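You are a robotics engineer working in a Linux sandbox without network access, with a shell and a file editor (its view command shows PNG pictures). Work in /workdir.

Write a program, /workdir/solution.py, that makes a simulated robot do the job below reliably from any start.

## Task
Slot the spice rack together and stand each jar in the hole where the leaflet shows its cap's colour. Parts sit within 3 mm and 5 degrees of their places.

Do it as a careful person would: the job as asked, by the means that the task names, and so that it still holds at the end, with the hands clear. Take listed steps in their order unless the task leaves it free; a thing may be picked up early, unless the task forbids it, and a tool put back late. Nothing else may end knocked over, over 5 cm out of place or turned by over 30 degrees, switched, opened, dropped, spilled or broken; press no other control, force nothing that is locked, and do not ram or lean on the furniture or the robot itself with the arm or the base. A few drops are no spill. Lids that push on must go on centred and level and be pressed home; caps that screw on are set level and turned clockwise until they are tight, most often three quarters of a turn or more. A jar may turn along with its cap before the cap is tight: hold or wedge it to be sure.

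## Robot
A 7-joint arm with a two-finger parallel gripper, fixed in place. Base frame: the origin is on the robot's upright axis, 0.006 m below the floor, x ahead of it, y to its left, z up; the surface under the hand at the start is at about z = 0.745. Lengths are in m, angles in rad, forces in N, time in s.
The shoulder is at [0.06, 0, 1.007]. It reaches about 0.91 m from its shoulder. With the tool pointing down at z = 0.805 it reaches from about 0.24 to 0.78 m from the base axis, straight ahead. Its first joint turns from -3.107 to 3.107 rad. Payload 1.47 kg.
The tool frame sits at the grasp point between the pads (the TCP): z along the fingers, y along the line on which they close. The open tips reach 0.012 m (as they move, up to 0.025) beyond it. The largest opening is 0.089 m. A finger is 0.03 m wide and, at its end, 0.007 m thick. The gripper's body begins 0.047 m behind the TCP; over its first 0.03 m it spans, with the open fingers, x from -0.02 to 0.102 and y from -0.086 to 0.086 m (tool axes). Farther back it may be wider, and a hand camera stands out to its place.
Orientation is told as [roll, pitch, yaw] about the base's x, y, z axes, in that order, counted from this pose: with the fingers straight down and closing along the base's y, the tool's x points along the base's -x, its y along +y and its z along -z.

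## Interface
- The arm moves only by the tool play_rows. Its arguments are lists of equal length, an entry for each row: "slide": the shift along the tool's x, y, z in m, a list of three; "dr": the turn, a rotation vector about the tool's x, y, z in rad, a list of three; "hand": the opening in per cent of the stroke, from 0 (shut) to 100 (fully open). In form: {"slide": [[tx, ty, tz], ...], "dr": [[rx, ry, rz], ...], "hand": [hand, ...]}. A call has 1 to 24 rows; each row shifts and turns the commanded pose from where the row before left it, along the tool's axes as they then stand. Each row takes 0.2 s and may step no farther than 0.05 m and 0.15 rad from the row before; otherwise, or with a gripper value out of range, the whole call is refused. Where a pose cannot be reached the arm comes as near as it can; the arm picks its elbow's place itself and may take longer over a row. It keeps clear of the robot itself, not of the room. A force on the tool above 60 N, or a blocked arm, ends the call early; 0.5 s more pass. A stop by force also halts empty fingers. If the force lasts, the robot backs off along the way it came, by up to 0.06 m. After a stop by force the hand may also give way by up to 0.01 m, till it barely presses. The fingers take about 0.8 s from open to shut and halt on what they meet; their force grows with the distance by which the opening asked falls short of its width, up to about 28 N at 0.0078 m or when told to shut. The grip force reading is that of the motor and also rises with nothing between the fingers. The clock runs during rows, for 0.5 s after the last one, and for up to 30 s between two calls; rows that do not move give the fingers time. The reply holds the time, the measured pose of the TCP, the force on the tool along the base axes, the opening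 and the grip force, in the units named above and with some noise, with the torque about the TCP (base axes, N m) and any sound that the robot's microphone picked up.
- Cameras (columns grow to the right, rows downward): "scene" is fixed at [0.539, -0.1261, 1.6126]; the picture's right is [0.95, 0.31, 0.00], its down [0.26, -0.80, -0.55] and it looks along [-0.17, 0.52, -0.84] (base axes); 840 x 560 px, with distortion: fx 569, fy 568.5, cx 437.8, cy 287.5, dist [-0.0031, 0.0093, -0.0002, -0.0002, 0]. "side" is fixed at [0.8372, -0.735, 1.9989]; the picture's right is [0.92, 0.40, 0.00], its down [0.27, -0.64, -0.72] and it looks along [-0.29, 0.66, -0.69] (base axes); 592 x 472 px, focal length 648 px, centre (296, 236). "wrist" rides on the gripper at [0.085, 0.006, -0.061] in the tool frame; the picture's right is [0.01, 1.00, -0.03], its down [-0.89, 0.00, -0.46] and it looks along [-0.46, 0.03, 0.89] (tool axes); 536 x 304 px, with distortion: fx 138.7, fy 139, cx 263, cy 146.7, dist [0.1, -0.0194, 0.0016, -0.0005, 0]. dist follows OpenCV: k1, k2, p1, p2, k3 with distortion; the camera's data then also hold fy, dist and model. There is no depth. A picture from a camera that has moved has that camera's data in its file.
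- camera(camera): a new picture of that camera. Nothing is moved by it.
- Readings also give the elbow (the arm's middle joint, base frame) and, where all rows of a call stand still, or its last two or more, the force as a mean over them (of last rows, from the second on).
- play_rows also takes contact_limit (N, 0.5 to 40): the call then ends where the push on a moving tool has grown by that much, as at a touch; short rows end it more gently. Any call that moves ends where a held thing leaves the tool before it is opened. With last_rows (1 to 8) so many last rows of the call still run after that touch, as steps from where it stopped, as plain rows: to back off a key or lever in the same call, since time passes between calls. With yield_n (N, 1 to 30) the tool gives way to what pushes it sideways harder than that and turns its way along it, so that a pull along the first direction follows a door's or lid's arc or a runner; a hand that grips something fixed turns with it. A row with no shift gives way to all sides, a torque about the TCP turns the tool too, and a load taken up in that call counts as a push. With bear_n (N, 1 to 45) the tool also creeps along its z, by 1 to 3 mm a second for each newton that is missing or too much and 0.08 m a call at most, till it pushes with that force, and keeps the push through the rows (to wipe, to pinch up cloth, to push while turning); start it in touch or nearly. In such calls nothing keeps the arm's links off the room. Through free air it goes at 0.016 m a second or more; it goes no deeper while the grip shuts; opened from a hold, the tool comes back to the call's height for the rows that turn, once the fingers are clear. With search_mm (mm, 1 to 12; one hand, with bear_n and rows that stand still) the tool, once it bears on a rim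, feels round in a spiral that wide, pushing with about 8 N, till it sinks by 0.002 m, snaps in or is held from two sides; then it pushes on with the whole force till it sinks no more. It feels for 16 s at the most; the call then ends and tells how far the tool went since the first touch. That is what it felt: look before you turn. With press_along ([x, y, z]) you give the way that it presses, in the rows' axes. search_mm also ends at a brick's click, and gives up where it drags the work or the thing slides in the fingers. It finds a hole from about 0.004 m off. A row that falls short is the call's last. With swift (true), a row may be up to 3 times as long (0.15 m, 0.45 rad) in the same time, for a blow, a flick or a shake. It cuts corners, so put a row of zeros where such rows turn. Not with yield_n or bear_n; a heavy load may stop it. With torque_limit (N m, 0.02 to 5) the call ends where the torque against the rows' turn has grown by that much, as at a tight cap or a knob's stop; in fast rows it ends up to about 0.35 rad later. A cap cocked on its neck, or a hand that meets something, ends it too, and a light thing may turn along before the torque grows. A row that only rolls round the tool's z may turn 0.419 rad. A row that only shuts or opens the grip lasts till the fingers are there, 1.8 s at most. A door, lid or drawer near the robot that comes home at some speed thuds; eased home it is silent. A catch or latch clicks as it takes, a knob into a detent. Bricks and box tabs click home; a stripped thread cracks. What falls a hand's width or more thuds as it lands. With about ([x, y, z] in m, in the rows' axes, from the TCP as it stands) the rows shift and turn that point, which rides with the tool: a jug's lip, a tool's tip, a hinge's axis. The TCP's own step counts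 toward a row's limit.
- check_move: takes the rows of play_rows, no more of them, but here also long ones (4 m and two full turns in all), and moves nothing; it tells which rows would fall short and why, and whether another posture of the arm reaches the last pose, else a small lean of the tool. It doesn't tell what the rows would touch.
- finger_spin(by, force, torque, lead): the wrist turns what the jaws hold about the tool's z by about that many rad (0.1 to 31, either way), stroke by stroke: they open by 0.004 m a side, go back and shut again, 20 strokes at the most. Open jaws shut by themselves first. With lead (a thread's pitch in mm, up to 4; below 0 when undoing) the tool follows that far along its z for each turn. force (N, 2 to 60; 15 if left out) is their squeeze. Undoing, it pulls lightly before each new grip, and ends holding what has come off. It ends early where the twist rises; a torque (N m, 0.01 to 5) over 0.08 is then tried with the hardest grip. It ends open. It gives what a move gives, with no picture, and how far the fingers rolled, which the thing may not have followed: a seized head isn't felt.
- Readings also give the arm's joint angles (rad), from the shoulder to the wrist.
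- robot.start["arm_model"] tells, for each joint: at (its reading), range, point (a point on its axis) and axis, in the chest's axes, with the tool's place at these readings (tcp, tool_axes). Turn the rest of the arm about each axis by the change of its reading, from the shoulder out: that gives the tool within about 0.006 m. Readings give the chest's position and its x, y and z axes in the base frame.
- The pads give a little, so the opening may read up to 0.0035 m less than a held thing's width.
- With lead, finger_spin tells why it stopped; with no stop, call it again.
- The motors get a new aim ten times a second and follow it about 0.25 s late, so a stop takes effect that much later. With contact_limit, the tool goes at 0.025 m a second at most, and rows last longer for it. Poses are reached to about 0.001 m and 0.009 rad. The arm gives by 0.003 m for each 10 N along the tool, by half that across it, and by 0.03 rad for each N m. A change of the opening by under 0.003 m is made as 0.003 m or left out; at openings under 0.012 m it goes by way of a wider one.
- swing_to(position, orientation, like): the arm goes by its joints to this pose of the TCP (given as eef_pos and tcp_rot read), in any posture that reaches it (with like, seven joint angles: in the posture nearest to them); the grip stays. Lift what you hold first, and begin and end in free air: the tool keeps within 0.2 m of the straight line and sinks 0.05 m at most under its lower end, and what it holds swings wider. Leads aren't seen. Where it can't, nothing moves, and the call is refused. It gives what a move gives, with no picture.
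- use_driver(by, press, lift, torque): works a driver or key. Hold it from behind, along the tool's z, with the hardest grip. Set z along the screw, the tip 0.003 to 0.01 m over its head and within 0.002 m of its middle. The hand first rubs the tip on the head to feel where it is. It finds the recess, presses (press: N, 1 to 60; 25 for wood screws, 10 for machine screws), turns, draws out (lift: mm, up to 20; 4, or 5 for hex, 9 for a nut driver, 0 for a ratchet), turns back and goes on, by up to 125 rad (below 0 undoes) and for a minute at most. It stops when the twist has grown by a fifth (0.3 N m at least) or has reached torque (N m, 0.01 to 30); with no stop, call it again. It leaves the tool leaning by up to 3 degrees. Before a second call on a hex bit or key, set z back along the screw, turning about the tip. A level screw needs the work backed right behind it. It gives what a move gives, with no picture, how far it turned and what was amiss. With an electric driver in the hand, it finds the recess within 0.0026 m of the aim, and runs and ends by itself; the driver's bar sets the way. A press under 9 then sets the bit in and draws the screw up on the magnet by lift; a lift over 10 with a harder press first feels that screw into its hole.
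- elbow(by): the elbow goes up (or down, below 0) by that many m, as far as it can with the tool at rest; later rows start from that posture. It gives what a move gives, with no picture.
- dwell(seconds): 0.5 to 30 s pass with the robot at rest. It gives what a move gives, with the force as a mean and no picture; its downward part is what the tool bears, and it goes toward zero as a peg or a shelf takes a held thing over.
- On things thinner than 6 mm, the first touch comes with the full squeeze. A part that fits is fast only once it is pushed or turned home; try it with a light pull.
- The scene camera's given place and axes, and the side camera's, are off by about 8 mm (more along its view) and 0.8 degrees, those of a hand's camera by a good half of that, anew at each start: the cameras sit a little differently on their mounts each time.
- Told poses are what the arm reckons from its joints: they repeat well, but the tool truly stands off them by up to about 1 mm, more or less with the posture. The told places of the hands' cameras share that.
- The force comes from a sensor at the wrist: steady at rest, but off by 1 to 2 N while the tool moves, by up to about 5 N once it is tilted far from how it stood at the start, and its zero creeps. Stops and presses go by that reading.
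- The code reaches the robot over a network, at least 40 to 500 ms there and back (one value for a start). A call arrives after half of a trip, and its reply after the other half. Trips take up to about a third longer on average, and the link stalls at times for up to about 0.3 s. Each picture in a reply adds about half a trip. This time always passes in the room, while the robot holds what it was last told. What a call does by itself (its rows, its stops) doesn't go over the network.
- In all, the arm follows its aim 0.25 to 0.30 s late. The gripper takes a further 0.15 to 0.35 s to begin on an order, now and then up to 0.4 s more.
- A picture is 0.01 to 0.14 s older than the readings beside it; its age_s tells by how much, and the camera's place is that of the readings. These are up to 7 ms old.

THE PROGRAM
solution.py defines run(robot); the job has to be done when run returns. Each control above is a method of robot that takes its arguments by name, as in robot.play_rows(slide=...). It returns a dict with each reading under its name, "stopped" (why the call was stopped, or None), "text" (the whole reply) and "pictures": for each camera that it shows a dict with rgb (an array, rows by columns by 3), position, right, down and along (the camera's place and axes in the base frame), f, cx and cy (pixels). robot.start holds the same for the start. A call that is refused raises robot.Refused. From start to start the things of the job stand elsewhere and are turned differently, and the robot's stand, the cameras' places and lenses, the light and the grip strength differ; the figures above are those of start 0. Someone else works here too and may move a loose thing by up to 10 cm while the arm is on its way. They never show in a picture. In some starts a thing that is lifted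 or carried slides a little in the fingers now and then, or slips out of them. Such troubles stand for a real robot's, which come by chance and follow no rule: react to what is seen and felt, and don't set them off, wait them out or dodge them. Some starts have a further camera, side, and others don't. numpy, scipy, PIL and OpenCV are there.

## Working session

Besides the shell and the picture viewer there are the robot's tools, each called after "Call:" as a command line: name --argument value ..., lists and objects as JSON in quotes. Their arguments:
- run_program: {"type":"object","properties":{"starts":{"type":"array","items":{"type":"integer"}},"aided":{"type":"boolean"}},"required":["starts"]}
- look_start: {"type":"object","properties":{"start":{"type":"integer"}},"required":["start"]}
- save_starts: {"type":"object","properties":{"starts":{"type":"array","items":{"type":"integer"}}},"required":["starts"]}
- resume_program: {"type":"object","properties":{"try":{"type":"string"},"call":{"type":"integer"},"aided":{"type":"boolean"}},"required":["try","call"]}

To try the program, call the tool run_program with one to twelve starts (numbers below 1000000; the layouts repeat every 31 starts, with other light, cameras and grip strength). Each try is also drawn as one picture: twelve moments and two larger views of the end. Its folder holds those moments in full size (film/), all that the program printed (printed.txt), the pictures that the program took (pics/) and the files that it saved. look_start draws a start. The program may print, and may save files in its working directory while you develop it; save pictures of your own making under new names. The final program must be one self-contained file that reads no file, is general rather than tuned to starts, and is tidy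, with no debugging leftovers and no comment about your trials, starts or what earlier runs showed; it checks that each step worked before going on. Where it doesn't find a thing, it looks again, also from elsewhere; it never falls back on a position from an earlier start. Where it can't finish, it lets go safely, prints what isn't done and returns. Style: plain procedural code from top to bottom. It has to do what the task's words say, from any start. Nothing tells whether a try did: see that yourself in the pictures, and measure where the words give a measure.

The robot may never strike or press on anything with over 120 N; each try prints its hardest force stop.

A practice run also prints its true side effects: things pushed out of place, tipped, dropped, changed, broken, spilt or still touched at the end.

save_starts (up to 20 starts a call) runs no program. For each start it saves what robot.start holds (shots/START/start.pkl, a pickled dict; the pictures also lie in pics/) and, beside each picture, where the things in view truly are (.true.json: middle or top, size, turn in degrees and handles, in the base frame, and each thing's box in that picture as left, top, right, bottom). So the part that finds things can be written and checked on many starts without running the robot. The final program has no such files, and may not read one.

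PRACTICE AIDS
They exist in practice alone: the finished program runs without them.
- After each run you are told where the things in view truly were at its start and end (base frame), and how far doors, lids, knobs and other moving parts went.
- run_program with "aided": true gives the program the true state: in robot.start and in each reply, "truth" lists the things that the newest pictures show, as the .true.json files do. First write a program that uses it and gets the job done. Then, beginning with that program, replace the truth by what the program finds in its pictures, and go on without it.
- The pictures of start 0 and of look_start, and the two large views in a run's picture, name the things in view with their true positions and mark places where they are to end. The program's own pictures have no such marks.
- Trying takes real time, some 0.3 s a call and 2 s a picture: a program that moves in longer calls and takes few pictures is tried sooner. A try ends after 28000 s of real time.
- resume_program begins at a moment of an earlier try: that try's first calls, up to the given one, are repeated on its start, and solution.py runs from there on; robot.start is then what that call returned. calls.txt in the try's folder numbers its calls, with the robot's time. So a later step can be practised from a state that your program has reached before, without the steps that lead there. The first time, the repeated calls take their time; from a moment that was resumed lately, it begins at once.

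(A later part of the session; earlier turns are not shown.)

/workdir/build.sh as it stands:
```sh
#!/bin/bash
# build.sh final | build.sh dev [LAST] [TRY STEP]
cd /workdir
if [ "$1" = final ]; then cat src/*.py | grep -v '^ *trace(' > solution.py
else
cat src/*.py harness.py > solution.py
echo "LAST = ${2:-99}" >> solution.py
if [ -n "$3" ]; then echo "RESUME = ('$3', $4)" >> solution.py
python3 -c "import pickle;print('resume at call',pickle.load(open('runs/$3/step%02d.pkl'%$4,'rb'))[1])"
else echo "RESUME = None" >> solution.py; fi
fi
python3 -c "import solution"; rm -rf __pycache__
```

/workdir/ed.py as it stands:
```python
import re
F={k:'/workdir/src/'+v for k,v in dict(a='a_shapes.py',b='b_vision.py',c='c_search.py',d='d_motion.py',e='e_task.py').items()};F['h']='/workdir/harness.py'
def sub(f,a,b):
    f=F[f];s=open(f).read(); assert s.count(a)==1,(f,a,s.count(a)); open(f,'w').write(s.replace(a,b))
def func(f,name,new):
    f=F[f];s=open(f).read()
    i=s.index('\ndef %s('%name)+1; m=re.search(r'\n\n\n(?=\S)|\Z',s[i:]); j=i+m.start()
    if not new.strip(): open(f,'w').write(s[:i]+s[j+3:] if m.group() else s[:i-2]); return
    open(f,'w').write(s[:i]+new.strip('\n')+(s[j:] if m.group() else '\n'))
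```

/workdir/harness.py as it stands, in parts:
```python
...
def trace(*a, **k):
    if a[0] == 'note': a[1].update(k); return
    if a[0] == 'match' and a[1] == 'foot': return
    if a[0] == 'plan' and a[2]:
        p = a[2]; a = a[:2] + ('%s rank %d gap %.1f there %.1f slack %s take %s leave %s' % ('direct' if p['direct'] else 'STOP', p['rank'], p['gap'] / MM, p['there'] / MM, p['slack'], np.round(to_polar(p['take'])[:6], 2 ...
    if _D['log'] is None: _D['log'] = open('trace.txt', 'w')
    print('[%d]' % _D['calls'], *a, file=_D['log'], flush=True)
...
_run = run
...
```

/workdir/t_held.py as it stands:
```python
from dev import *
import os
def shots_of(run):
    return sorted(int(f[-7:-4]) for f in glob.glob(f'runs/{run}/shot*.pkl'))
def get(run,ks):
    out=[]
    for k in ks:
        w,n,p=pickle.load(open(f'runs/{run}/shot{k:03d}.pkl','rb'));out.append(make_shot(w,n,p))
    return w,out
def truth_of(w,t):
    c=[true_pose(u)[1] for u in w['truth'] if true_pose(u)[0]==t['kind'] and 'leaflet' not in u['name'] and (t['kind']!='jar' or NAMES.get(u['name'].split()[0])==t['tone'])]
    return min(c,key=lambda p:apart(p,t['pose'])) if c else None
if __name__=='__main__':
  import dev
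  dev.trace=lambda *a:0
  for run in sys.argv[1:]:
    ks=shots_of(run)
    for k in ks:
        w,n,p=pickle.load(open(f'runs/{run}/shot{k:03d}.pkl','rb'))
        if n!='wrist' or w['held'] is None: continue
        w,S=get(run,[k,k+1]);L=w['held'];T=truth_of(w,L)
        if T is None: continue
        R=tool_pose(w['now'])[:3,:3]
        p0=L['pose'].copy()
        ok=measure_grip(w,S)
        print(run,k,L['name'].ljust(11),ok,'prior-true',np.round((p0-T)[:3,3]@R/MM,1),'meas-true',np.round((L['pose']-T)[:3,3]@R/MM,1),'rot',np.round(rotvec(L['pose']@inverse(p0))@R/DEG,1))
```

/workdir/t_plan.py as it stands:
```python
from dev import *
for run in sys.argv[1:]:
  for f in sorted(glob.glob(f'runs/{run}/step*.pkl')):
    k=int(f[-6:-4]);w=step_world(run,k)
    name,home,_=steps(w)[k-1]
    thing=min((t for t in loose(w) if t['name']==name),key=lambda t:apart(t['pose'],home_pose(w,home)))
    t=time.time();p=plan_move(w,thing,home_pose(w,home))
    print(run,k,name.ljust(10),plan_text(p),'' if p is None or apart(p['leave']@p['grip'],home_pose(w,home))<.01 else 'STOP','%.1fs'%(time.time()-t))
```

Call:
run_program --starts '[0,3,4,5,6,7,8,9,10,11,14,15]' --aided true

```text
start 0: the program crashed; ended at 4 s after 2 calls; force stops 0; side effects: none; picture: runs/011_start0/film.png
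truly, at the start (base frame, m): spice rack foot middle [0.363, 0.431, 0.754], turned -33.0 degrees; stepped side middle [0.149, 0.483, 0.802], turned 140.0 degrees; jar holder middle [0.227, 0.288, 0.763], turned -58.0 degrees; stepped side middle [0.238, 0.589, 0.802], turned 140.0 degrees; jar holder middle [0.151, 0.575, 0.763], turned -137.0 degrees; riser board middle [0.277, 0.354, 0.781], turned 140.0 degrees; step shelf middle [0.09, 0.619, 0.763], turned -133.0 degrees; pepper jar middle [0.512, 0.482, 0.785], turned 39.0 degrees; chilli jar middle [0.467, 0.048, 0.785], turned -75.0 degrees; cumin jar middle [0.447, 0.135, 0.793], turned 73.0 degrees; turmeric jar middle [0.431, 0.24, 0.793], turned -87.0 degrees; ginger jar middle [0.476, 0.211, 0.793], turned 127.0 degrees; paprika jar middle [0.668, 0.288, 0.785], turned -24.0 degrees; garlic jar middle [0.505, 0.327, 0.793], turned -47.0 degrees; salt jar middle [0.396, 0.199, 0.793], turned -2.0 degrees; basil jar middle [0.341, 0.112, 0.785], turned 62.0 degrees
truly, at the end (base frame, m): spice rack foot middle [0.363, 0.431, 0.754], turned -33.0 degrees; stepped side middle [0.149, 0.483, 0.802], turned 140.0 degrees; jar holder middle [0.227, 0.288, 0.763], turned -58.0 degrees; stepped side middle [0.238, 0.589, 0.802], turned 140.0 degrees; jar holder middle [0.151, 0.575, 0.763], turned -137.0 degrees; riser board middle [0.277, 0.354, 0.781], turned 140.0 degrees; step shelf middle [0.09, 0.619, 0.763], turned -133.0 degrees; pepper jar middle [0.512, 0.482, 0.785], turned 39.0 degrees; chilli jar middle [0.467, 0.048, 0.785], turned -75.0 degrees; cumin jar middle [0.447, 0.135, 0.793], turned 73.0 degrees; turmeric jar middle [0.431, 0.24, 0.793], turned -87.0 degrees; ginger jar middle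 [0.476, 0.211, 0.793], turned 127.0 degrees; paprika jar middle [0.668, 0.288, 0.785], turned -24.0 degrees; garlic jar middle [0.505, 0.327, 0.793], turned -47.0 degrees; salt jar middle [0.396, 0.199, 0.793], turned -2.0 degrees; basil jar middle [0.341, 0.112, 0.785], turned 62.0 degrees
Traceback (most recent call last):
  File "solution.py", line 1619, in run
    _run(rb)
    ~~~~^^^^
  File "solution.py", line 1551, in run
    if not persist(survey, w):
           ~~~~~~~^^^^^^^^^^^
  File "solution.py", line 1498, in persist
    action(w, *details)
    ~~~~~~^^^^^^^^^^^^^
  File "solution.py", line 1029, in survey
    find_foot(w)
    ~~~~~~~~~^^^
  File "solution.py", line 1010, in find_foot
    for shot in look(w, ["scene"]) if heading is None else look_at(w, w["middle"], heading, 0.3, 0.42, CAMERAS):
                ~~~~^^^^^^^^^^^^^^
  File "solution.py", line 984, in look
    return [make_shot(w, name, w["robot"].camera(camera=name)["pictures"][name]) for name in cameras]
                               ~~~~~~~~~~~~~~~~~^^^^^^^^^^^^^
  File "solution.py", line 1592, in f
    if np.linalg.norm(r['ft_force']) > 8: trace('FORCE', r['ft_force'])
                      ~^^^^^^^^^^^^
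KeyError: 'ft_force'

start 3: the program crashed; ended at 5 s after 2 calls; force stops 0; side effects: none; picture: runs/011_start3/film.png
truly, at the start (base frame, m): spice rack foot middle [0.444, 0.514, 0.745], turned -52.0 degrees; stepped side middle [0.178, 0.548, 0.801], turned 133.0 degrees; jar holder middle [0.136, 0.712, 0.755], turned 40.0 degrees; stepped side middle [0.295, 0.657, 0.801], turned 133.0 degrees; jar holder middle [0.275, 0.383, 0.755], turned -49.0 degrees; riser board middle [0.329, 0.436, 0.777], turned 136.0 degrees; step shelf middle [0.193, 0.649, 0.755], turned -138.0 degrees; basil jar middle [0.359, 0.187, 0.781], turned 136.0 degrees; chilli jar middle [0.455, 0.147, 0.788], turned 57.0 degrees; cumin jar middle [0.645, 0.284, 0.788], turned 40.0 degrees; sumac jar middle [0.424, 0.251, 0.788], turned 167.0 degrees; ginger jar middle [0.508, 0.194, 0.788], turned 121.0 degrees; paprika jar middle [0.617, 0.517, 0.781], turned -173.0 degrees; garlic jar middle [0.553, 0.239, 0.788], turned -163.0 degrees; salt jar middle [0.61, 0.337, 0.788], turned -119.0 degrees; turmeric jar middle [0.508, 0.277, 0.788], turned -165.0 degrees
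truly, at the end (base frame, m): spice rack foot middle [0.444, 0.514, 0.745], turned -52.0 degrees; stepped side middle [0.178, 0.548, 0.801], turned 133.0 degrees; jar holder middle [0.136, 0.712, 0.755], turned 40.0 degrees; stepped side middle [0.295, 0.657, 0.801], turned 133.0 degrees; jar holder middle [0.275, 0.383, 0.755], turned -49.0 degrees; riser board middle [0.329, 0.436, 0.777], turned 136.0 degrees; step shelf middle [0.193, 0.649, 0.755], turned -138.0 degrees; basil jar middle [0.359, 0.187, 0.781], turned 136.0 degrees; chilli jar middle [0.455, 0.147, 0.788], turned 57.0 degrees; cumin jar middle [0.645, 0.284, 0.788], turned 40.0 degrees; sumac jar middle [0.424, 0.251, 0.788], turned 167.0 degrees; ginger jar middle [0.508, 0.194, 0.788], turned 121.0 degrees; paprika jar middle [0.617, 0.517, 0.781], turned -173.0 degrees; garlic jar middle [0.553, 0.239, 0.788], turned -163.0 degrees; salt jar middle [0.61, 0.337, 0.788], turned -119.0 degrees; turmeric jar middle [0.508, 0.277, 0.788], turned -165.0 degrees
Traceback (most recent call last):
  File "solution.py", line 1619, in run
    _run(rb)
    ~~~~^^^^
  File "solution.py", line 1551, in run
    if not persist(survey, w):
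           ~~~~~~~^^^^^^^^^^^
  File "solution.py", line 1498, in persist
    action(w, *details)
    ~~~~~~^^^^^^^^^^^^^
  File "solution.py", line 1029, in survey
    find_foot(w)
    ~~~~~~~~~^^^
  File "solution.py", line 1010, in find_foot
    for shot in look(w, ["scene"]) if heading is None else look_at(w, w["middle"], heading, 0.3, 0.42, CAMERAS):
                ~~~~^^^^^^^^^^^^^^
  File "solution.py", line 984, in look
    return [make_shot(w, name, w["robot"].camera(camera=name)["pictures"][name]) for name in cameras]
                               ~~~~~~~~~~~~~~~~~^^^^^^^^^^^^^
  File "solution.py", line 1592, in f
    if np.linalg.norm(r['ft_force']) > 8: trace('FORCE', r['ft_force'])
                      ~^^^^^^^^^^^^
KeyError: 'ft_force'

start 4: the program crashed; ended at 6 s after 2 calls; force stops 0; side effects: none; picture: runs/011_start4/film.png
truly, at the start (base frame, m): spice rack foot middle [0.51, 0.034, 0.742], turned -81.0 degrees; stepped side middle [0.359, 0.236, 0.793], turned 94.0 degrees; jar holder middle [0.423, 0.377, 0.752], turned -175.0 degrees; stepped side middle [0.504, 0.245, 0.793], turned 94.0 degrees; jar holder middle [0.428, 0.299, 0.752], turned -169.0 degrees; riser board middle [0.414, 0.049, 0.771], turned 98.0 degrees; step shelf middle [0.334, 0.044, 0.752], turned -88.0 degrees; garlic jar middle [0.344, -0.167, 0.782], turned -74.0 degrees; chilli jar middle [0.323, -0.278, 0.774], turned -141.0 degrees; cumin jar middle [0.447, -0.291, 0.774], turned 6.0 degrees; pepper jar middle [0.624, -0.29, 0.774], turned 119.0 degrees; ginger jar middle [0.444, -0.154, 0.782], turned -85.0 degrees; paprika jar middle [0.678, -0.031, 0.774], turned 144.0 degrees; basil jar middle [0.569, -0.171, 0.782],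 turned -45.0 degrees; turmeric jar middle [0.589, -0.216, 0.782], turned -108.0 degrees; sumac jar middle [0.481, -0.225, 0.782], turned -21.0 degrees
truly, at the end (base frame, m): spice rack foot middle [0.51, 0.034, 0.742], turned -81.0 degrees; stepped side middle [0.359, 0.236, 0.793], turned 94.0 degrees; jar holder middle [0.423, 0.377, 0.752], turned -175.0 degrees; stepped side middle [0.504, 0.245, 0.793], turned 94.0 degrees; jar holder middle [0.428, 0.299, 0.752], turned -169.0 degrees; riser board middle [0.414, 0.049, 0.771], turned 98.0 degrees; step shelf middle [0.334, 0.044, 0.752], turned -88.0 degrees; garlic jar middle [0.344, -0.167, 0.782], turned -74.0 degrees; chilli jar middle [0.323, -0.278, 0.774], turned -141.0 degrees; cumin jar middle [0.447, -0.291, 0.774], turned 6.0 degrees; pepper jar middle [0.624, -0.29, 0.774], turned 119.0 degrees; ginger jar middle [0.444, -0.154, 0.782], turned -85.0 degrees; paprika jar middle [0.678, -0.031, 0.774], turned 144.0 degrees; basil jar middle [0.569, -0.171, 0.782], turned -45.0 degrees; turmeric jar middle [0.589, -0.216, 0.782], turned -108.0 degrees; sumac jar middle [0.481, -0.225, 0.782], turned -21.0 degrees
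Traceback (most recent call last):
  File "solution.py", line 1619, in run
    _run(rb)
    ~~~~^^^^
  File "solution.py", line 1551, in run
    if not persist(survey, w):
           ~~~~~~~^^^^^^^^^^^
  File "solution.py", line 1498, in persist
    action(w, *details)
    ~~~~~~^^^^^^^^^^^^^
  File "solution.py", line 1029, in survey
    find_foot(w)
    ~~~~~~~~~^^^
  File "solution.py", line 1010, in find_foot
    for shot in look(w, ["scene"]) if heading is None else look_at(w, w["middle"], heading, 0.3, 0.42, CAMERAS):
                ~~~~^^^^^^^^^^^^^^
  File "solution.py", line 984, in look
    return [make_shot(w, name, w["robot"].camera(camera=name)["pictures"][name]) for name in cameras]
                               ~~~~~~~~~~~~~~~~~^^^^^^^^^^^^^
  File "solution.py", line 1592, in f
    if np.linalg.norm(r['ft_force']) > 8: trace('FORCE', r['ft_force'])
                      ~^^^^^^^^^^^^
KeyError: 'ft_force'

start 5: the program crashed; ended at 7 s after 3 calls; force stops 0; side effects: none; picture: runs/011_start5/film.png
truly, at the start (base frame, m): spice rack foot middle [0.514, 0.203, 0.749], turned -98.0 degrees; stepped side middle [0.371, 0.418, 0.799], turned 93.0 degrees; jar holder middle [0.442, 0.481, 0.759], turned -175.0 degrees; stepped side middle [0.513, 0.424, 0.799], turned 93.0 degrees; jar holder middle [0.449, -0.015, 0.759], turned 175.0 degrees; riser board middle [0.45, -0.081, 0.778], turned 3.0 degrees; step shelf middle [0.439, 0.557, 0.759], turned 1.0 degrees; salt jar middle [0.365, 0.185, 0.789], turned 107.0 degrees; chilli jar middle [0.324, 0.24, 0.789], turned 156.0 degrees; cumin jar middle [0.716, -0.01, 0.781], turned -149.0 degrees; pepper jar middle [0.637, 0.003, 0.781], turned 47.0 degrees; ginger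 jar middle [0.37, 0.123, 0.789], turned -21.0 degrees; paprika jar middle [0.649, 0.256, 0.781], turned 46.0 degrees; sumac jar middle [0.286, 0.033, 0.781], turned 163.0 degrees; basil jar middle [0.275, -0.103, 0.781], turned 173.0 degrees; garlic jar middle [0.383, 0.243, 0.789], turned 45.0 degrees
truly, at the end (base frame, m): spice rack foot middle [0.514, 0.203, 0.749], turned -98.0 degrees; stepped side middle [0.371, 0.418, 0.799], turned 93.0 degrees; jar holder middle [0.442, 0.481, 0.759], turned -175.0 degrees; stepped side middle [0.513, 0.424, 0.799], turned 93.0 degrees; jar holder middle [0.449, -0.015, 0.759], turned 175.0 degrees; riser board middle [0.45, -0.081, 0.778], turned 3.0 degrees; step shelf middle [0.439, 0.557, 0.759], turned 1.0 degrees; salt jar middle [0.365, 0.185, 0.789], turned 107.0 degrees; chilli jar middle [0.324, 0.24, 0.789], turned 156.0 degrees; cumin jar middle [0.716, -0.01, 0.781], turned -149.0 degrees; pepper jar middle [0.637, 0.003, 0.781], turned 47.0 degrees; ginger jar middle [0.37, 0.123, 0.789], turned -21.0 degrees; paprika jar middle [0.649, 0.256, 0.781], turned 46.0 degrees; sumac jar middle [0.286, 0.033, 0.781], turned 163.0 degrees; basil jar middle [0.275, -0.103, 0.781], turned 173.0 degrees; garlic jar middle [0.383, 0.243, 0.789], turned 45.0 degrees
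Traceback (most recent call last):
  File "solution.py", line 1619, in run
    _run(rb)
    ~~~~^^^^
  File "solution.py", line 1551, in run
    if not persist(survey, w):
           ~~~~~~~^^^^^^^^^^^
  File "solution.py", line 1498, in persist
    action(w, *details)
    ~~~~~~^^^^^^^^^^^^^
  File "solution.py", line 1029, in survey
    find_foot(w)
    ~~~~~~~~~^^^
  File "solution.py", line 1010, in find_foot
    for shot in look(w, ["scene"]) if heading is None else look_at(w, w["middle"], heading, 0.3, 0.42, CAMERAS):
                ~~~~^^^^^^^^^^^^^^
  File "solution.py", line 984, in look
    return [make_shot(w, name, w["robot"].camera(camera=name)["pictures"][name]) for name in cameras]
                               ~~~~~~~~~~~~~~~~~^^^^^^^^^^^^^
  File "solution.py", line 1592, in f
    if np.linalg.norm(r['ft_force']) > 8: trace('FORCE', r['ft_force'])
                      ~^^^^^^^^^^^^
KeyError: 'ft_force'

start 6: the program crashed; ended at 8 s after 3 calls; force stops 0; side effects: none; picture: runs/011_start6/film.png
truly, at the start (base frame, m): spice rack foot middle [0.371, 0.527, 0.752], turned -49.0 degrees; stepped side middle [0.138, 0.53, 0.801], turned 134.0 degrees; jar holder middle [0.513, 0.301, 0.761], turned -133.0 degrees; stepped side middle [0.238, 0.628, 0.801], turned 134.0 degrees; jar holder middle [0.15, 0.62, 0.761], turned 44.0 degrees; riser board middle [0.463, 0.347, 0.779], turned -132.0 degrees; step shelf middle [0.095, 0.678, 0.761], turned 43.0 degrees; basil jar middle [0.328, 0.222, 0.761], turned -44.0 degrees; chilli jar middle [0.407, 0.159, 0.783], turned -98.0 degrees; cumin jar middle [0.579, 0.499, 0.783], turned 90.0 degrees; sumac jar middle [0.223, 0.388, 0.79], turned 71.0 degrees; ginger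 jar middle [0.282, 0.428, 0.79], turned -17.0 degrees; paprika jar middle [0.689, 0.41, 0.783], turned -88.0 degrees; garlic jar middle [0.173, 0.436, 0.79], turned -149.0 degrees; salt jar middle [0.246, 0.474, 0.79], turned -19.0 degrees; turmeric jar middle [0.362, 0.318, 0.79], turned -13.0 degrees
truly, at the end (base frame, m): spice rack foot middle [0.371, 0.527, 0.752], turned -49.0 degrees; stepped side middle [0.138, 0.53, 0.801], turned 134.0 degrees; jar holder middle [0.513, 0.301, 0.761], turned -133.0 degrees; stepped side middle [0.238, 0.628, 0.801], turned 134.0 degrees; jar holder middle [0.15, 0.62, 0.761], turned 44.0 degrees; riser board middle [0.463, 0.347, 0.779], turned -132.0 degrees; step shelf middle [0.095, 0.678, 0.761], turned 43.0 degrees; basil jar middle [0.328, 0.222, 0.761], turned -44.0 degrees; chilli jar middle [0.407, 0.159, 0.783], turned -98.0 degrees; cumin jar middle [0.579, 0.499, 0.783], turned 90.0 degrees; sumac jar middle [0.223, 0.388, 0.79], turned 71.0 degrees; ginger jar middle [0.282, 0.428, 0.79], turned -17.0 degrees; paprika jar middle [0.689, 0.41, 0.783], turned -88.0 degrees; garlic jar middle [0.173, 0.436, 0.79], turned -149.0 degrees; salt jar middle [0.246, 0.474, 0.79], turned -19.0 degrees; turmeric jar middle [0.362, 0.318, 0.79], turned -13.0 degrees
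Traceback (most recent call last):
  File "solution.py", line 1619, in run
    _run(rb)
    ~~~~^^^^
  File "solution.py", line 1551, in run
    if not persist(survey, w):
           ~~~~~~~^^^^^^^^^^^
  File "solution.py", line 1498, in persist
    action(w, *details)
    ~~~~~~^^^^^^^^^^^^^
  File "solution.py", line 1029, in survey
    find_foot(w)
    ~~~~~~~~~^^^
  File "solution.py", line 1010, in find_foot
    for shot in look(w, ["scene"]) if heading is None else look_at(w, w["middle"], heading, 0.3, 0.42, CAMERAS):
                ~~~~^^^^^^^^^^^^^^
  File "solution.py", line 984, in look
    return [make_shot(w, name, w["robot"].camera(camera=name)["pictures"][name]) for name in cameras]
                               ~~~~~~~~~~~~~~~~~^^^^^^^^^^^^^
  File "solution.py", line 1592, in f
    if np.linalg.norm(r['ft_force']) > 8: trace('FORCE', r['ft_force'])
                      ~^^^^^^^^^^^^
KeyError: 'ft_force'

start 7: the program crashed; ended at 5 s after 2 calls; force stops 0; side effects: none; picture: runs/011_start7/film.png
truly, at the start (base frame, m): spice rack foot middle [0.262, 0.476, 0.752], turned -33.0 degrees; stepped side middle [-0.011, 0.481, 0.802], turned 138.0 degrees; jar holder middle [-0.055, 0.623, 0.761], turned -131.0 degrees; stepped side middle [0.101, 0.591, 0.802], turned 141.0 degrees; jar holder middle [0.005, 0.572, 0.761], turned -134.0 degrees; riser board middle [0.203, 0.365, 0.78], turned 137.0 degrees; step shelf middle [0.16, 0.32, 0.761], turned -45.0 degrees; sumac jar middle [0.482, 0.401, 0.792], turned -114.0 degrees; chilli jar middle [0.274, 0.139, 0.784], turned -169.0 degrees; cumin jar middle [0.369, 0.576, 0.784], turned -162.0 degrees; garlic jar middle [0.345, 0.244, 0.792], turned -147.0 degrees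; ginger jar middle [0.371, 0.3, 0.792], turned 155.0 degrees; paprika jar middle [0.593, 0.496, 0.784], turned -31.0 degrees; salt jar middle [0.422, 0.362, 0.792], turned 113.0 degrees; pepper jar middle [0.439, 0.256, 0.792], turned -71.0 degrees; basil jar middle [0.333, 0.113, 0.784], turned -50.0 degrees
truly, at the end (base frame, m): spice rack foot middle [0.262, 0.476, 0.752], turned -33.0 degrees; stepped side middle [-0.011, 0.481, 0.802], turned 138.0 degrees; jar holder middle [-0.055, 0.623, 0.761], turned -131.0 degrees; stepped side middle [0.101, 0.591, 0.802], turned 141.0 degrees; jar holder middle [0.005, 0.572, 0.761], turned -134.0 degrees; riser board middle [0.203, 0.365, 0.78], turned 137.0 degrees; step shelf middle [0.16, 0.32, 0.761], turned -45.0 degrees; sumac jar middle [0.482, 0.401, 0.792], turned -114.0 degrees; chilli jar middle [0.274, 0.139, 0.784], turned -169.0 degrees; cumin jar middle [0.369, 0.576, 0.784], turned -162.0 degrees; garlic jar middle [0.345, 0.244, 0.792], turned -147.0 degrees; ginger jar middle [0.371, 0.3, 0.792], turned 155.0 degrees; paprika jar middle [0.593, 0.496, 0.784], turned -31.0 degrees; salt jar middle [0.422, 0.362, 0.792], turned 113.0 degrees; pepper jar middle [0.439, 0.256, 0.792], turned -71.0 degrees; basil jar middle [0.333, 0.113, 0.784], turned -50.0 degrees
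Traceback (most recent call last):
  File "solution.py", line 1619, in run
    _run(rb)
    ~~~~^^^^
  File "solution.py", line 1551, in run
    if not persist(survey, w):
           ~~~~~~~^^^^^^^^^^^
  File "solution.py", line 1498, in persist
    action(w, *details)
    ~~~~~~^^^^^^^^^^^^^
  File "solution.py", line 1029, in survey
    find_foot(w)
    ~~~~~~~~~^^^
  File "solution.py", line 1010, in find_foot
    for shot in look(w, ["scene"]) if heading is None else look_at(w, w["middle"], heading, 0.3, 0.42, CAMERAS):
                ~~~~^^^^^^^^^^^^^^
  File "solution.py", line 984, in look
    return [make_shot(w, name, w["robot"].camera(camera=name)["pictures"][name]) for name in cameras]
                               ~~~~~~~~~~~~~~~~~^^^^^^^^^^^^^
  File "solution.py", line 1592, in f
    if np.linalg.norm(r['ft_force']) > 8: trace('FORCE', r['ft_force'])
                      ~^^^^^^^^^^^^
KeyError: 'ft_force'

start 8: the program crashed; ended at 5 s after 2 calls; force stops 0; side effects: none; picture: runs/011_start8/film.png
truly, at the start (base frame, m): spice rack foot middle [0.392, 0.448, 0.745], turned -56.0 degrees; stepped side middle [0.145, 0.489, 0.8], turned 129.0 degrees; jar holder middle [0.112, 0.655, 0.755], turned -135.0 degrees; stepped side middle [0.266, 0.587, 0.8], turned 129.0 degrees; jar holder middle [0.169, 0.591, 0.755], turned -134.0 degrees; riser board middle [0.307, 0.367, 0.776], turned 127.0 degrees; step shelf middle [0.246, 0.322, 0.755], turned 128.0 degrees; basil jar middle [0.397, 0.08, 0.787], turned 69.0 degrees; chilli jar middle [0.441, 0.243, 0.787], turned 15.0 degrees; cumin jar middle [0.635, 0.347, 0.78], turned 89.0 degrees; sumac jar middle [0.454, 0.127, 0.787], turned -162.0 degrees; ginger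 jar middle [0.531, 0.316, 0.787], turned -94.0 degrees; paprika jar middle [0.593, 0.177, 0.78], turned -71.0 degrees; garlic jar middle [0.35, 0.157, 0.787], turned -24.0 degrees; salt jar middle [0.482, 0.287, 0.787], turned 151.0 degrees; turmeric jar middle [0.488, 0.193, 0.787], turned -38.0 degrees
truly, at the end (base frame, m): spice rack foot middle [0.392, 0.448, 0.745], turned -56.0 degrees; stepped side middle [0.145, 0.489, 0.8], turned 129.0 degrees; jar holder middle [0.112, 0.655, 0.755], turned -135.0 degrees; stepped side middle [0.266, 0.587, 0.8], turned 129.0 degrees; jar holder middle [0.169, 0.591, 0.755], turned -134.0 degrees; riser board middle [0.307, 0.367, 0.776], turned 127.0 degrees; step shelf middle [0.246, 0.322, 0.755], turned 128.0 degrees; basil jar middle [0.397, 0.08, 0.787], turned 69.0 degrees; chilli jar middle [0.441, 0.243, 0.787], turned 15.0 degrees; cumin jar middle [0.635, 0.347, 0.78], turned 89.0 degrees; sumac jar middle [0.454, 0.127, 0.787], turned -162.0 degrees; ginger jar middle [0.531, 0.316, 0.787], turned -94.0 degrees; paprika jar middle [0.593, 0.177, 0.78], turned -71.0 degrees; garlic jar middle [0.35, 0.157, 0.787], turned -24.0 degrees; salt jar middle [0.482, 0.287, 0.787], turned 151.0 degrees; turmeric jar middle [0.488, 0.193, 0.787], turned -38.0 degrees
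Traceback (most recent call last):
  File "solution.py", line 1619, in run
    _run(rb)
    ~~~~^^^^
  File "solution.py", line 1551, in run
    if not persist(survey, w):
           ~~~~~~~^^^^^^^^^^^
  File "solution.py", line 1498, in persist
    action(w, *details)
    ~~~~~~^^^^^^^^^^^^^
  File "solution.py", line 1029, in survey
    find_foot(w)
    ~~~~~~~~~^^^
  File "solution.py", line 1010, in find_foot
    for shot in look(w, ["scene"]) if heading is None else look_at(w, w["middle"], heading, 0.3, 0.42, CAMERAS):
                ~~~~^^^^^^^^^^^^^^
  File "solution.py", line 984, in look
    return [make_shot(w, name, w["robot"].camera(camera=name)["pictures"][name]) for name in cameras]
                               ~~~~~~~~~~~~~~~~~^^^^^^^^^^^^^
  File "solution.py", line 1592, in f
    if np.linalg.norm(r['ft_force']) > 8: trace('FORCE', r['ft_force'])
                      ~^^^^^^^^^^^^
KeyError: 'ft_force'

start 9: the program crashed; ended at 6 s after 2 calls; force stops 0; side effects: none; picture: runs/011_start9/film.png
truly, at the start (base frame, m): spice rack foot middle [0.28, 0.551, 0.752], turned -46.0 degrees; stepped side middle [-0.004, 0.564, 0.804], turned 135.0 degrees; jar holder middle [-0.051, 0.717, 0.762], turned 55.0 degrees; stepped side middle [0.084, 0.671, 0.804], turned 136.0 degrees; jar holder middle [0.006, 0.66, 0.762], turned 53.0 degrees; riser board middle [0.17, 0.436, 0.782], turned 140.0 degrees; step shelf middle [0.124, 0.382, 0.762], turned -35.0 degrees; salt jar middle [0.41, 0.296, 0.793], turned 60.0 degrees; chilli jar middle [0.377, 0.356, 0.793], turned 121.0 degrees; cumin jar middle [0.367, 0.684, 0.785], turned 12.0 degrees; pepper jar middle [0.445, 0.538, 0.785], turned -159.0 degrees; ginger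 jar middle [0.362, 0.269, 0.793], turned 113.0 degrees; paprika jar middle [0.62, 0.498, 0.785], turned -169.0 degrees; sumac jar middle [0.232, 0.23, 0.785], turned -16.0 degrees; basil jar middle [0.523, 0.311, 0.785], turned 92.0 degrees; garlic jar middle [0.324, 0.199, 0.793], turned 3.0 degrees
truly, at the end (base frame, m): spice rack foot middle [0.28, 0.551, 0.752], turned -46.0 degrees; stepped side middle [-0.004, 0.564, 0.804], turned 135.0 degrees; jar holder middle [-0.051, 0.717, 0.762], turned 55.0 degrees; stepped side middle [0.084, 0.671, 0.804], turned 136.0 degrees; jar holder middle [0.006, 0.66, 0.762], turned 53.0 degrees; riser board middle [0.17, 0.436, 0.782], turned 140.0 degrees; step shelf middle [0.124, 0.382, 0.762], turned -35.0 degrees; salt jar middle [0.41, 0.296, 0.793], turned 60.0 degrees; chilli jar middle [0.377, 0.356, 0.793], turned 121.0 degrees; cumin jar middle [0.367, 0.684, 0.785], turned 12.0 degrees; pepper jar middle [0.445, 0.538, 0.785], turned -159.0 degrees; ginger jar middle [0.362, 0.269, 0.793], turned 113.0 degrees; paprika jar middle [0.62, 0.498, 0.785], turned -169.0 degrees; sumac jar middle [0.232, 0.23, 0.785], turned -16.0 degrees; basil jar middle [0.523, 0.311, 0.785], turned 92.0 degrees; garlic jar middle [0.324, 0.199, 0.793], turned 3.0 degrees
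Traceback (most recent call last):
  File "solution.py", line 1619, in run
    _run(rb)
    ~~~~^^^^
  File "solution.py", line 1551, in run
    if not persist(survey, w):
           ~~~~~~~^^^^^^^^^^^
  File "solution.py", line 1498, in persist
    action(w, *details)
    ~~~~~~^^^^^^^^^^^^^
  File "solution.py", line 1029, in survey
    find_foot(w)
    ~~~~~~~~~^^^
  File "solution.py", line 1010, in find_foot
    for shot in look(w, ["scene"]) if heading is None else look_at(w, w["middle"], heading, 0.3, 0.42, CAMERAS):
                ~~~~^^^^^^^^^^^^^^
  File "solution.py", line 984, in look
    return [make_shot(w, name, w["robot"].camera(camera=name)["pictures"][name]) for name in cameras]
                               ~~~~~~~~~~~~~~~~~^^^^^^^^^^^^^
  File "solution.py", line 1592, in f
    if np.linalg.norm(r['ft_force']) > 8: trace('FORCE', r['ft_force'])
                      ~^^^^^^^^^^^^
KeyError: 'ft_force'

start 10: the program crashed; ended at 5 s after 2 calls; force stops 0; side effects: none; picture: runs/011_start10/film.png
truly, at the start (base frame, m): spice rack foot middle [0.414, 0.425, 0.758], turned -50.0 degrees; stepped side middle [0.163, 0.45, 0.811], turned 133.0 degrees; jar holder middle [0.262, 0.281, 0.768], turned 132.0 degrees; stepped side middle [0.273, 0.553, 0.811], turned 133.0 degrees; jar holder middle [0.175, 0.544, 0.768], turned -139.0 degrees; riser board middle [0.324, 0.331, 0.788], turned 128.0 degrees; step shelf middle [0.115, 0.611, 0.768], turned -138.0 degrees; sumac jar middle [0.713, 0.297, 0.768], turned -58.0 degrees; chilli jar middle [0.512, 0.053, 0.792], turned 82.0 degrees; cumin jar middle [0.492, 0.541, 0.792], turned 96.0 degrees; garlic jar middle [0.476, 0.136, 0.799], turned 35.0 degrees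; ginger jar middle [0.496, 0.245, 0.799], turned 162.0 degrees; paprika jar middle [0.754, 0.416, 0.792], turned -144.0 degrees; salt jar middle [0.515, 0.173, 0.799], turned 12.0 degrees; pepper jar middle [0.558, 0.48, 0.792], turned 96.0 degrees; basil jar middle [0.603, 0.143, 0.792], turned -113.0 degrees
truly, at the end (base frame, m): spice rack foot middle [0.414, 0.425, 0.758], turned -50.0 degrees; stepped side middle [0.163, 0.45, 0.811], turned 133.0 degrees; jar holder middle [0.262, 0.281, 0.768], turned 132.0 degrees; stepped side middle [0.273, 0.553, 0.811], turned 133.0 degrees; jar holder middle [0.175, 0.544, 0.768], turned -139.0 degrees; riser board middle [0.324, 0.331, 0.788], turned 128.0 degrees; step shelf middle [0.115, 0.611, 0.768], turned -138.0 degrees; sumac jar middle [0.713, 0.297, 0.768], turned -58.0 degrees; chilli jar middle [0.512, 0.053, 0.792], turned 82.0 degrees; cumin jar middle [0.492, 0.541, 0.792], turned 96.0 degrees; garlic jar middle [0.476, 0.136, 0.799], turned 35.0 degrees; ginger jar middle [0.496, 0.245, 0.799], turned 162.0 degrees; paprika jar middle [0.754, 0.416, 0.792], turned -144.0 degrees; salt jar middle [0.515, 0.173, 0.799], turned 12.0 degrees; pepper jar middle [0.558, 0.48, 0.792], turned 96.0 degrees; basil jar middle [0.603, 0.143, 0.792], turned -113.0 degrees
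Traceback (most recent call last):
  File "solution.py", line 1619, in run
    _run(rb)
    ~~~~^^^^
  File "solution.py", line 1551, in run
    if not persist(survey, w):
           ~~~~~~~^^^^^^^^^^^
  File "solution.py", line 1498, in persist
    action(w, *details)
    ~~~~~~^^^^^^^^^^^^^
  File "solution.py", line 1029, in survey
    find_foot(w)
    ~~~~~~~~~^^^
  File "solution.py", line 1010, in find_foot
    for shot in look(w, ["scene"]) if heading is None else look_at(w, w["middle"], heading, 0.3, 0.42, CAMERAS):
                ~~~~^^^^^^^^^^^^^^
  File "solution.py", line 984, in look
    return [make_shot(w, name, w["robot"].camera(camera=name)["pictures"][name]) for name in cameras]
                               ~~~~~~~~~~~~~~~~~^^^^^^^^^^^^^
  File "solution.py", line 1592, in f
    if np.linalg.norm(r['ft_force']) > 8: trace('FORCE', r['ft_force'])
                      ~^^^^^^^^^^^^
KeyError: 'ft_force'

start 11: the program crashed; ended at 7 s after 3 calls; force stops 0; side effects: none; picture: runs/011_start11/film.png
truly, at the start (base frame, m): spice rack foot middle [0.348, 0.422, 0.744], turned -43.0 degrees; stepped side middle [0.116, 0.43, 0.797], turned 137.0 degrees; jar holder middle [0.242, 0.248, 0.754], turned 148.0 degrees; stepped side middle [0.218, 0.54, 0.797], turned 137.0 degrees; jar holder middle [0.122, 0.527, 0.754], turned 43.0 degrees; riser board middle [0.286, 0.304, 0.774], turned 143.0 degrees; step shelf middle [0.065, 0.581, 0.754], turned -141.0 degrees; basil jar middle [0.519, 0.31, 0.785], turned 18.0 degrees; chilli jar middle [0.481, 0.051, 0.778], turned 139.0 degrees; cumin jar middle [0.398, 0.55, 0.778], turned 31.0 degrees; salt jar middle [0.409, 0.109, 0.785], turned -139.0 degrees; ginger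 jar middle [0.46, 0.151, 0.785], turned 175.0 degrees; paprika jar middle [0.623, 0.236, 0.778], turned 89.0 degrees; turmeric jar middle [0.446, 0.223, 0.785], turned 52.0 degrees; sumac jar middle [0.559, 0.481, 0.778], turned -174.0 degrees; garlic jar middle [0.51, 0.21, 0.785], turned 81.0 degrees
truly, at the end (base frame, m): spice rack foot middle [0.348, 0.422, 0.744], turned -43.0 degrees; stepped side middle [0.116, 0.43, 0.797], turned 137.0 degrees; jar holder middle [0.242, 0.248, 0.754], turned 148.0 degrees; stepped side middle [0.218, 0.54, 0.797], turned 137.0 degrees; jar holder middle [0.122, 0.527, 0.754], turned 43.0 degrees; riser board middle [0.286, 0.304, 0.774], turned 143.0 degrees; step shelf middle [0.065, 0.581, 0.754], turned -141.0 degrees; basil jar middle [0.519, 0.31, 0.785], turned 18.0 degrees; chilli jar middle [0.481, 0.051, 0.778], turned 139.0 degrees; cumin jar middle [0.398, 0.55, 0.778], turned 31.0 degrees; salt jar middle [0.409, 0.109, 0.785], turned -139.0 degrees; ginger jar middle [0.46, 0.151, 0.785], turned 175.0 degrees; paprika jar middle [0.623, 0.236, 0.778], turned 89.0 degrees; turmeric jar middle [0.446, 0.223, 0.785], turned 52.0 degrees; sumac jar middle [0.559, 0.481, 0.778], turned -174.0 degrees; garlic jar middle [0.51, 0.21, 0.785], turned 81.0 degrees
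Traceback (most recent call last):
  File "solution.py", line 1619, in run
    _run(rb)
    ~~~~^^^^
  File "solution.py", line 1551, in run
    if not persist(survey, w):
           ~~~~~~~^^^^^^^^^^^
  File "solution.py", line 1498, in persist
    action(w, *details)
    ~~~~~~^^^^^^^^^^^^^
  File "solution.py", line 1029, in survey
    find_foot(w)
    ~~~~~~~~~^^^
  File "solution.py", line 1010, in find_foot
    for shot in look(w, ["scene"]) if heading is None else look_at(w, w["middle"], heading, 0.3, 0.42, CAMERAS):
                ~~~~^^^^^^^^^^^^^^
  File "solution.py", line 984, in look
    return [make_shot(w, name, w["robot"].camera(camera=name)["pictures"][name]) for name in cameras]
                               ~~~~~~~~~~~~~~~~~^^^^^^^^^^^^^
  File "solution.py", line 1592, in f
    if np.linalg.norm(r['ft_force']) > 8: trace('FORCE', r['ft_force'])
                      ~^^^^^^^^^^^^
KeyError: 'ft_force'

start 14: the program crashed; ended at 5 s after 2 calls; force stops 0; side effects: none; picture: runs/011_start14/film.png
truly, at the start (base frame, m): spice rack foot middle [0.32, 0.459, 0.748], turned -46.0 degrees; stepped side middle [0.095, 0.49, 0.799], turned 141.0 degrees; jar holder middle [0.03, 0.635, 0.758], turned 44.0 degrees; stepped side middle [0.188, 0.603, 0.799], turned 141.0 degrees; jar holder middle [0.098, 0.587, 0.758], turned -130.0 degrees; riser board middle [0.235, 0.356, 0.777], turned 145.0 degrees; step shelf middle [0.196, 0.306, 0.758], turned 135.0 degrees; basil jar middle [0.397, 0.186, 0.789], turned 79.0 degrees; chilli jar middle [0.501, 0.249, 0.789], turned -150.0 degrees; cumin jar middle [0.436, 0.114, 0.781], turned 32.0 degrees; sumac jar middle [0.4, 0.25, 0.789], turned 142.0 degrees; ginger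 jar middle [0.423, 0.302, 0.789], turned 43.0 degrees; paprika jar middle [0.365, 0.59, 0.781], turned -167.0 degrees; garlic jar middle [0.47, 0.347, 0.789], turned -115.0 degrees; salt jar middle [0.443, 0.201, 0.789], turned 8.0 degrees; turmeric jar middle [0.309, 0.162, 0.789], turned 133.0 degrees
truly, at the end (base frame, m): spice rack foot middle [0.32, 0.459, 0.748], turned -46.0 degrees; stepped side middle [0.095, 0.49, 0.799], turned 141.0 degrees; jar holder middle [0.03, 0.635, 0.758], turned 44.0 degrees; stepped side middle [0.188, 0.603, 0.799], turned 141.0 degrees; jar holder middle [0.098, 0.587, 0.758], turned -130.0 degrees; riser board middle [0.235, 0.356, 0.777], turned 145.0 degrees; step shelf middle [0.196, 0.306, 0.758], turned 135.0 degrees; basil jar middle [0.397, 0.186, 0.789], turned 79.0 degrees; chilli jar middle [0.501, 0.249, 0.789], turned -150.0 degrees; cumin jar middle [0.436, 0.114, 0.781], turned 32.0 degrees; sumac jar middle [0.4, 0.25, 0.789], turned 142.0 degrees; ginger jar middle [0.423, 0.302, 0.789], turned 43.0 degrees; paprika jar middle [0.365, 0.59, 0.781], turned -167.0 degrees; garlic jar middle [0.47, 0.347, 0.789], turned -115.0 degrees; salt jar middle [0.443, 0.201, 0.789], turned 8.0 degrees; turmeric jar middle [0.309, 0.162, 0.789], turned 133.0 degrees
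Traceback (most recent call last):
  File "solution.py", line 1619, in run
    _run(rb)
    ~~~~^^^^
  File "solution.py", line 1551, in run
    if not persist(survey, w):
           ~~~~~~~^^^^^^^^^^^
  File "solution.py", line 1498, in persist
    action(w, *details)
    ~~~~~~^^^^^^^^^^^^^
  File "solution.py", line 1029, in survey
    find_foot(w)
    ~~~~~~~~~^^^
  File "solution.py", line 1010, in find_foot
    for shot in look(w, ["scene"]) if heading is None else look_at(w, w["middle"], heading, 0.3, 0.42, CAMERAS):
                ~~~~^^^^^^^^^^^^^^
  File "solution.py", line 984, in look
    return [make_shot(w, name, w["robot"].camera(camera=name)["pictures"][name]) for name in cameras]
                               ~~~~~~~~~~~~~~~~~^^^^^^^^^^^^^
  File "solution.py", line 1592, in f
    if np.linalg.norm(r['ft_force']) > 8: trace('FORCE', r['ft_force'])
                      ~^^^^^^^^^^^^
KeyError: 'ft_force'

start 15: the program crashed; ended at 8 s after 3 calls; force stops 0; side effects: none; picture: runs/011_start15/film.png
truly, at the start (base frame, m): spice rack foot middle [0.497, 0.167, 0.749], turned -86.0 degrees; stepped side middle [0.317, 0.335, 0.806], turned 94.0 degrees; jar holder middle [0.282, 0.146, 0.76], turned 105.0 degrees; stepped side middle [0.478, 0.345, 0.806], turned 94.0 degrees; jar holder middle [0.396, 0.406, 0.76], turned -176.0 degrees; riser board middle [0.371, 0.134, 0.782], turned 99.0 degrees; step shelf middle [0.389, 0.49, 0.76], turned 6.0 degrees; sumac jar middle [0.639, 0.124, 0.786], turned 57.0 degrees; chilli jar middle [0.594, -0.093, 0.793], turned -75.0 degrees; cumin jar middle [0.755, -0.083, 0.786], turned 55.0 degrees; garlic jar middle [0.462, -0.049, 0.793], turned -2.0 degrees; ginger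 jar middle [0.408, -0.103, 0.793], turned -107.0 degrees; paprika jar middle [0.382, -0.029, 0.793], turned -109.0 degrees; salt jar middle [0.461, -0.103, 0.793], turned 14.0 degrees; pepper jar middle [0.521, -0.159, 0.786], turned 92.0 degrees; basil jar middle [0.319, -0.192, 0.786], turned -59.0 degrees
truly, at the end (base frame, m): spice rack foot middle [0.497, 0.167, 0.749], turned -86.0 degrees; stepped side middle [0.317, 0.335, 0.806], turned 94.0 degrees; jar holder middle [0.282, 0.146, 0.76], turned 105.0 degrees; stepped side middle [0.478, 0.345, 0.806], turned 94.0 degrees; jar holder middle [0.396, 0.406, 0.76], turned -176.0 degrees; riser board middle [0.371, 0.134, 0.782], turned 99.0 degrees; step shelf middle [0.389, 0.49, 0.76], turned 6.0 degrees; sumac jar middle [0.639, 0.124, 0.786], turned 57.0 degrees; chilli jar middle [0.594, -0.093, 0.793], turned -75.0 degrees; cumin jar middle [0.755, -0.083, 0.786], turned 55.0 degrees; garlic jar middle [0.462, -0.049, 0.793], turned -2.0 degrees; ginger jar middle [0.408, -0.103, 0.793], turned -107.0 degrees; paprika jar middle [0.382, -0.029, 0.793], turned -109.0 degrees; salt jar middle [0.461, -0.103, 0.793], turned 14.0 degrees; pepper jar middle [0.521, -0.159, 0.786], turned 92.0 degrees; basil jar middle [0.319, -0.192, 0.786], turned -59.0 degrees
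Traceback (most recent call last):
  File "solution.py", line 1619, in run
    _run(rb)
    ~~~~^^^^
  File "solution.py", line 1551, in run
    if not persist(survey, w):
           ~~~~~~~^^^^^^^^^^^
  File "solution.py", line 1498, in persist
    action(w, *details)
    ~~~~~~^^^^^^^^^^^^^
  File "solution.py", line 1029, in survey
    find_foot(w)
    ~~~~~~~~~^^^
  File "solution.py", line 1010, in find_foot
    for shot in look(w, ["scene"]) if heading is None else look_at(w, w["middle"], heading, 0.3, 0.42, CAMERAS):
                ~~~~^^^^^^^^^^^^^^
  File "solution.py", line 984, in look
    return [make_shot(w, name, w["robot"].camera(camera=name)["pictures"][name]) for name in cameras]
                               ~~~~~~~~~~~~~~~~~^^^^^^^^^^^^^
  File "solution.py", line 1592, in f
    if np.linalg.norm(r['ft_force']) > 8: trace('FORCE', r['ft_force'])
                      ~^^^^^^^^^^^^
KeyError: 'ft_force'
```

```bash
cd /workdir && python3 - <<'EOF'
from ed import *
sub('h',"np.linalg.norm(r['ft_force']) > 8","np.linalg.norm(r.get('ft_force', 0)) > 8")
sub('h',"    _run(rb)\n","""    try: _run(rb)
    except Exception as e:
        import traceback
        trace('CRASH', traceback.format_exc()); print('CRASH', repr(e))
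""")
EOF
./build.sh dev; rm -rf runs/011_*
```

```text
(no output)
```

Call:
run_program --starts '[3,6]' --aided true

```text
start 3: the program ran to its end; ended at 832 s after 435 calls; force stops 0; side effects: none; picture: runs/012_start3/film.png
truly, at the start (base frame, m): spice rack foot middle [0.444, 0.514, 0.745], turned -52.0 degrees; stepped side middle [0.178, 0.548, 0.801], turned 133.0 degrees; jar holder middle [0.136, 0.712, 0.755], turned 40.0 degrees; stepped side middle [0.295, 0.657, 0.801], turned 133.0 degrees; jar holder middle [0.275, 0.383, 0.755], turned -49.0 degrees; riser board middle [0.329, 0.436, 0.777], turned 136.0 degrees; step shelf middle [0.193, 0.649, 0.755], turned -138.0 degrees; basil jar middle [0.359, 0.187, 0.781], turned 136.0 degrees; chilli jar middle [0.455, 0.147, 0.788], turned 57.0 degrees; cumin jar middle [0.645, 0.284, 0.788], turned 40.0 degrees; sumac jar middle [0.424, 0.251, 0.788], turned 167.0 degrees; ginger jar middle [0.508, 0.194, 0.788], turned 121.0 degrees; paprika jar middle [0.617, 0.517, 0.781], turned -173.0 degrees; garlic jar middle [0.553, 0.239, 0.788], turned -163.0 degrees; salt jar middle [0.61, 0.337, 0.788], turned -119.0 degrees; turmeric jar middle [0.508, 0.277, 0.788], turned -165.0 degrees
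truly, at the end (base frame, m): spice rack foot middle [0.442, 0.522, 0.745], turned -52.0 degrees; stepped side middle [0.362, 0.625, 0.799], turned -52.0 degrees; jar holder middle [0.411, 0.499, 0.787], turned -52.0 degrees; stepped side middle [0.522, 0.419, 0.799], turned -52.0 degrees; jar holder middle [0.472, 0.545, 0.843], turned -52.0 degrees; riser board middle [0.455, 0.532, 0.774], turned 128.0 degrees; step shelf middle [0.472, 0.545, 0.811], turned 128.0 degrees; basil jar middle [0.414, 0.62, 0.859], turned 176.0 degrees; chilli jar middle [0.444, 0.582, 0.859], turned 175.0 degrees; cumin jar middle [0.474, 0.545, 0.859], turned -156.0 degrees; sumac jar middle [0.502, 0.507, 0.859], turned -102.0 degrees; ginger jar middle [0.532, 0.469, 0.859], turned -141.0 degrees; paprika jar middle [0.353, 0.574, 0.8], turned 156.0 degrees; garlic jar middle [0.382, 0.536, 0.8], turned -55.0 degrees; salt jar middle [0.412, 0.498, 0.8], turned 6.0 degrees; turmeric jar middle [0.44, 0.462, 0.8], turned 146.0 degrees
The shelf does not seem to sit well.
The rack is built and each jar stands in its hole.

start 6: the program ran to its end; ended at 881 s after 392 calls; force stops 0; side effects: none; picture: runs/012_start6/film.png
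truly, at the start (base frame, m): spice rack foot middle [0.371, 0.527, 0.752], turned -49.0 degrees; stepped side middle [0.138, 0.53, 0.801], turned 134.0 degrees; jar holder middle [0.513, 0.301, 0.761], turned -133.0 degrees; stepped side middle [0.238, 0.628, 0.801], turned 134.0 degrees; jar holder middle [0.15, 0.62, 0.761], turned 44.0 degrees; riser board middle [0.463, 0.347, 0.779], turned -132.0 degrees; step shelf middle [0.095, 0.678, 0.761], turned 43.0 degrees; basil jar middle [0.328, 0.222, 0.761], turned -44.0 degrees; chilli jar middle [0.407, 0.159, 0.783], turned -98.0 degrees; cumin jar middle [0.579, 0.499, 0.783], turned 90.0 degrees; sumac jar middle [0.223, 0.388, 0.79], turned 71.0 degrees; ginger jar middle [0.282, 0.428, 0.79], turned -17.0 degrees; paprika jar middle [0.689, 0.41, 0.783], turned -88.0 degrees; garlic jar middle [0.173, 0.436, 0.79], turned -149.0 degrees; salt jar middle [0.246, 0.474, 0.79], turned -19.0 degrees; turmeric jar middle [0.362, 0.318, 0.79], turned -13.0 degrees
truly, at the end (base frame, m): spice rack foot middle [0.373, 0.53, 0.752], turned -49.0 degrees; stepped side middle [0.448, 0.444, 0.799], turned -49.0 degrees; jar holder middle [0.399, 0.552, 0.837], turned -49.0 degrees; stepped side middle [0.299, 0.616, 0.799], turned -49.0 degrees; jar holder middle [0.349, 0.508, 0.789], turned 131.0 degrees; riser board middle [0.384, 0.54, 0.777], turned -49.0 degrees; step shelf middle [0.399, 0.553, 0.809], turned 131.0 degrees; basil jar middle [0.342, 0.616, 0.852], turned 60.0 degrees; chilli jar middle [0.371, 0.585, 0.852], turned 7.0 degrees; cumin jar middle [0.399, 0.553, 0.852], turned 178.0 degrees; sumac jar middle [0.426, 0.521, 0.852], turned 157.0 degrees; ginger jar middle [0.455, 0.49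, 0.852], turned 26.0 degrees; paprika jar middle [0.294, 0.571, 0.8], turned -61.0 degrees; garlic jar middle [0.321, 0.541, 0.8], turned -113.0 degrees; salt jar middle [0.349, 0.508, 0.8], turned 78.0 degrees; turmeric jar middle [0.377, 0.476, 0.8], turned 44.0 degrees
The rack is built and each jar stands in its hole.
```

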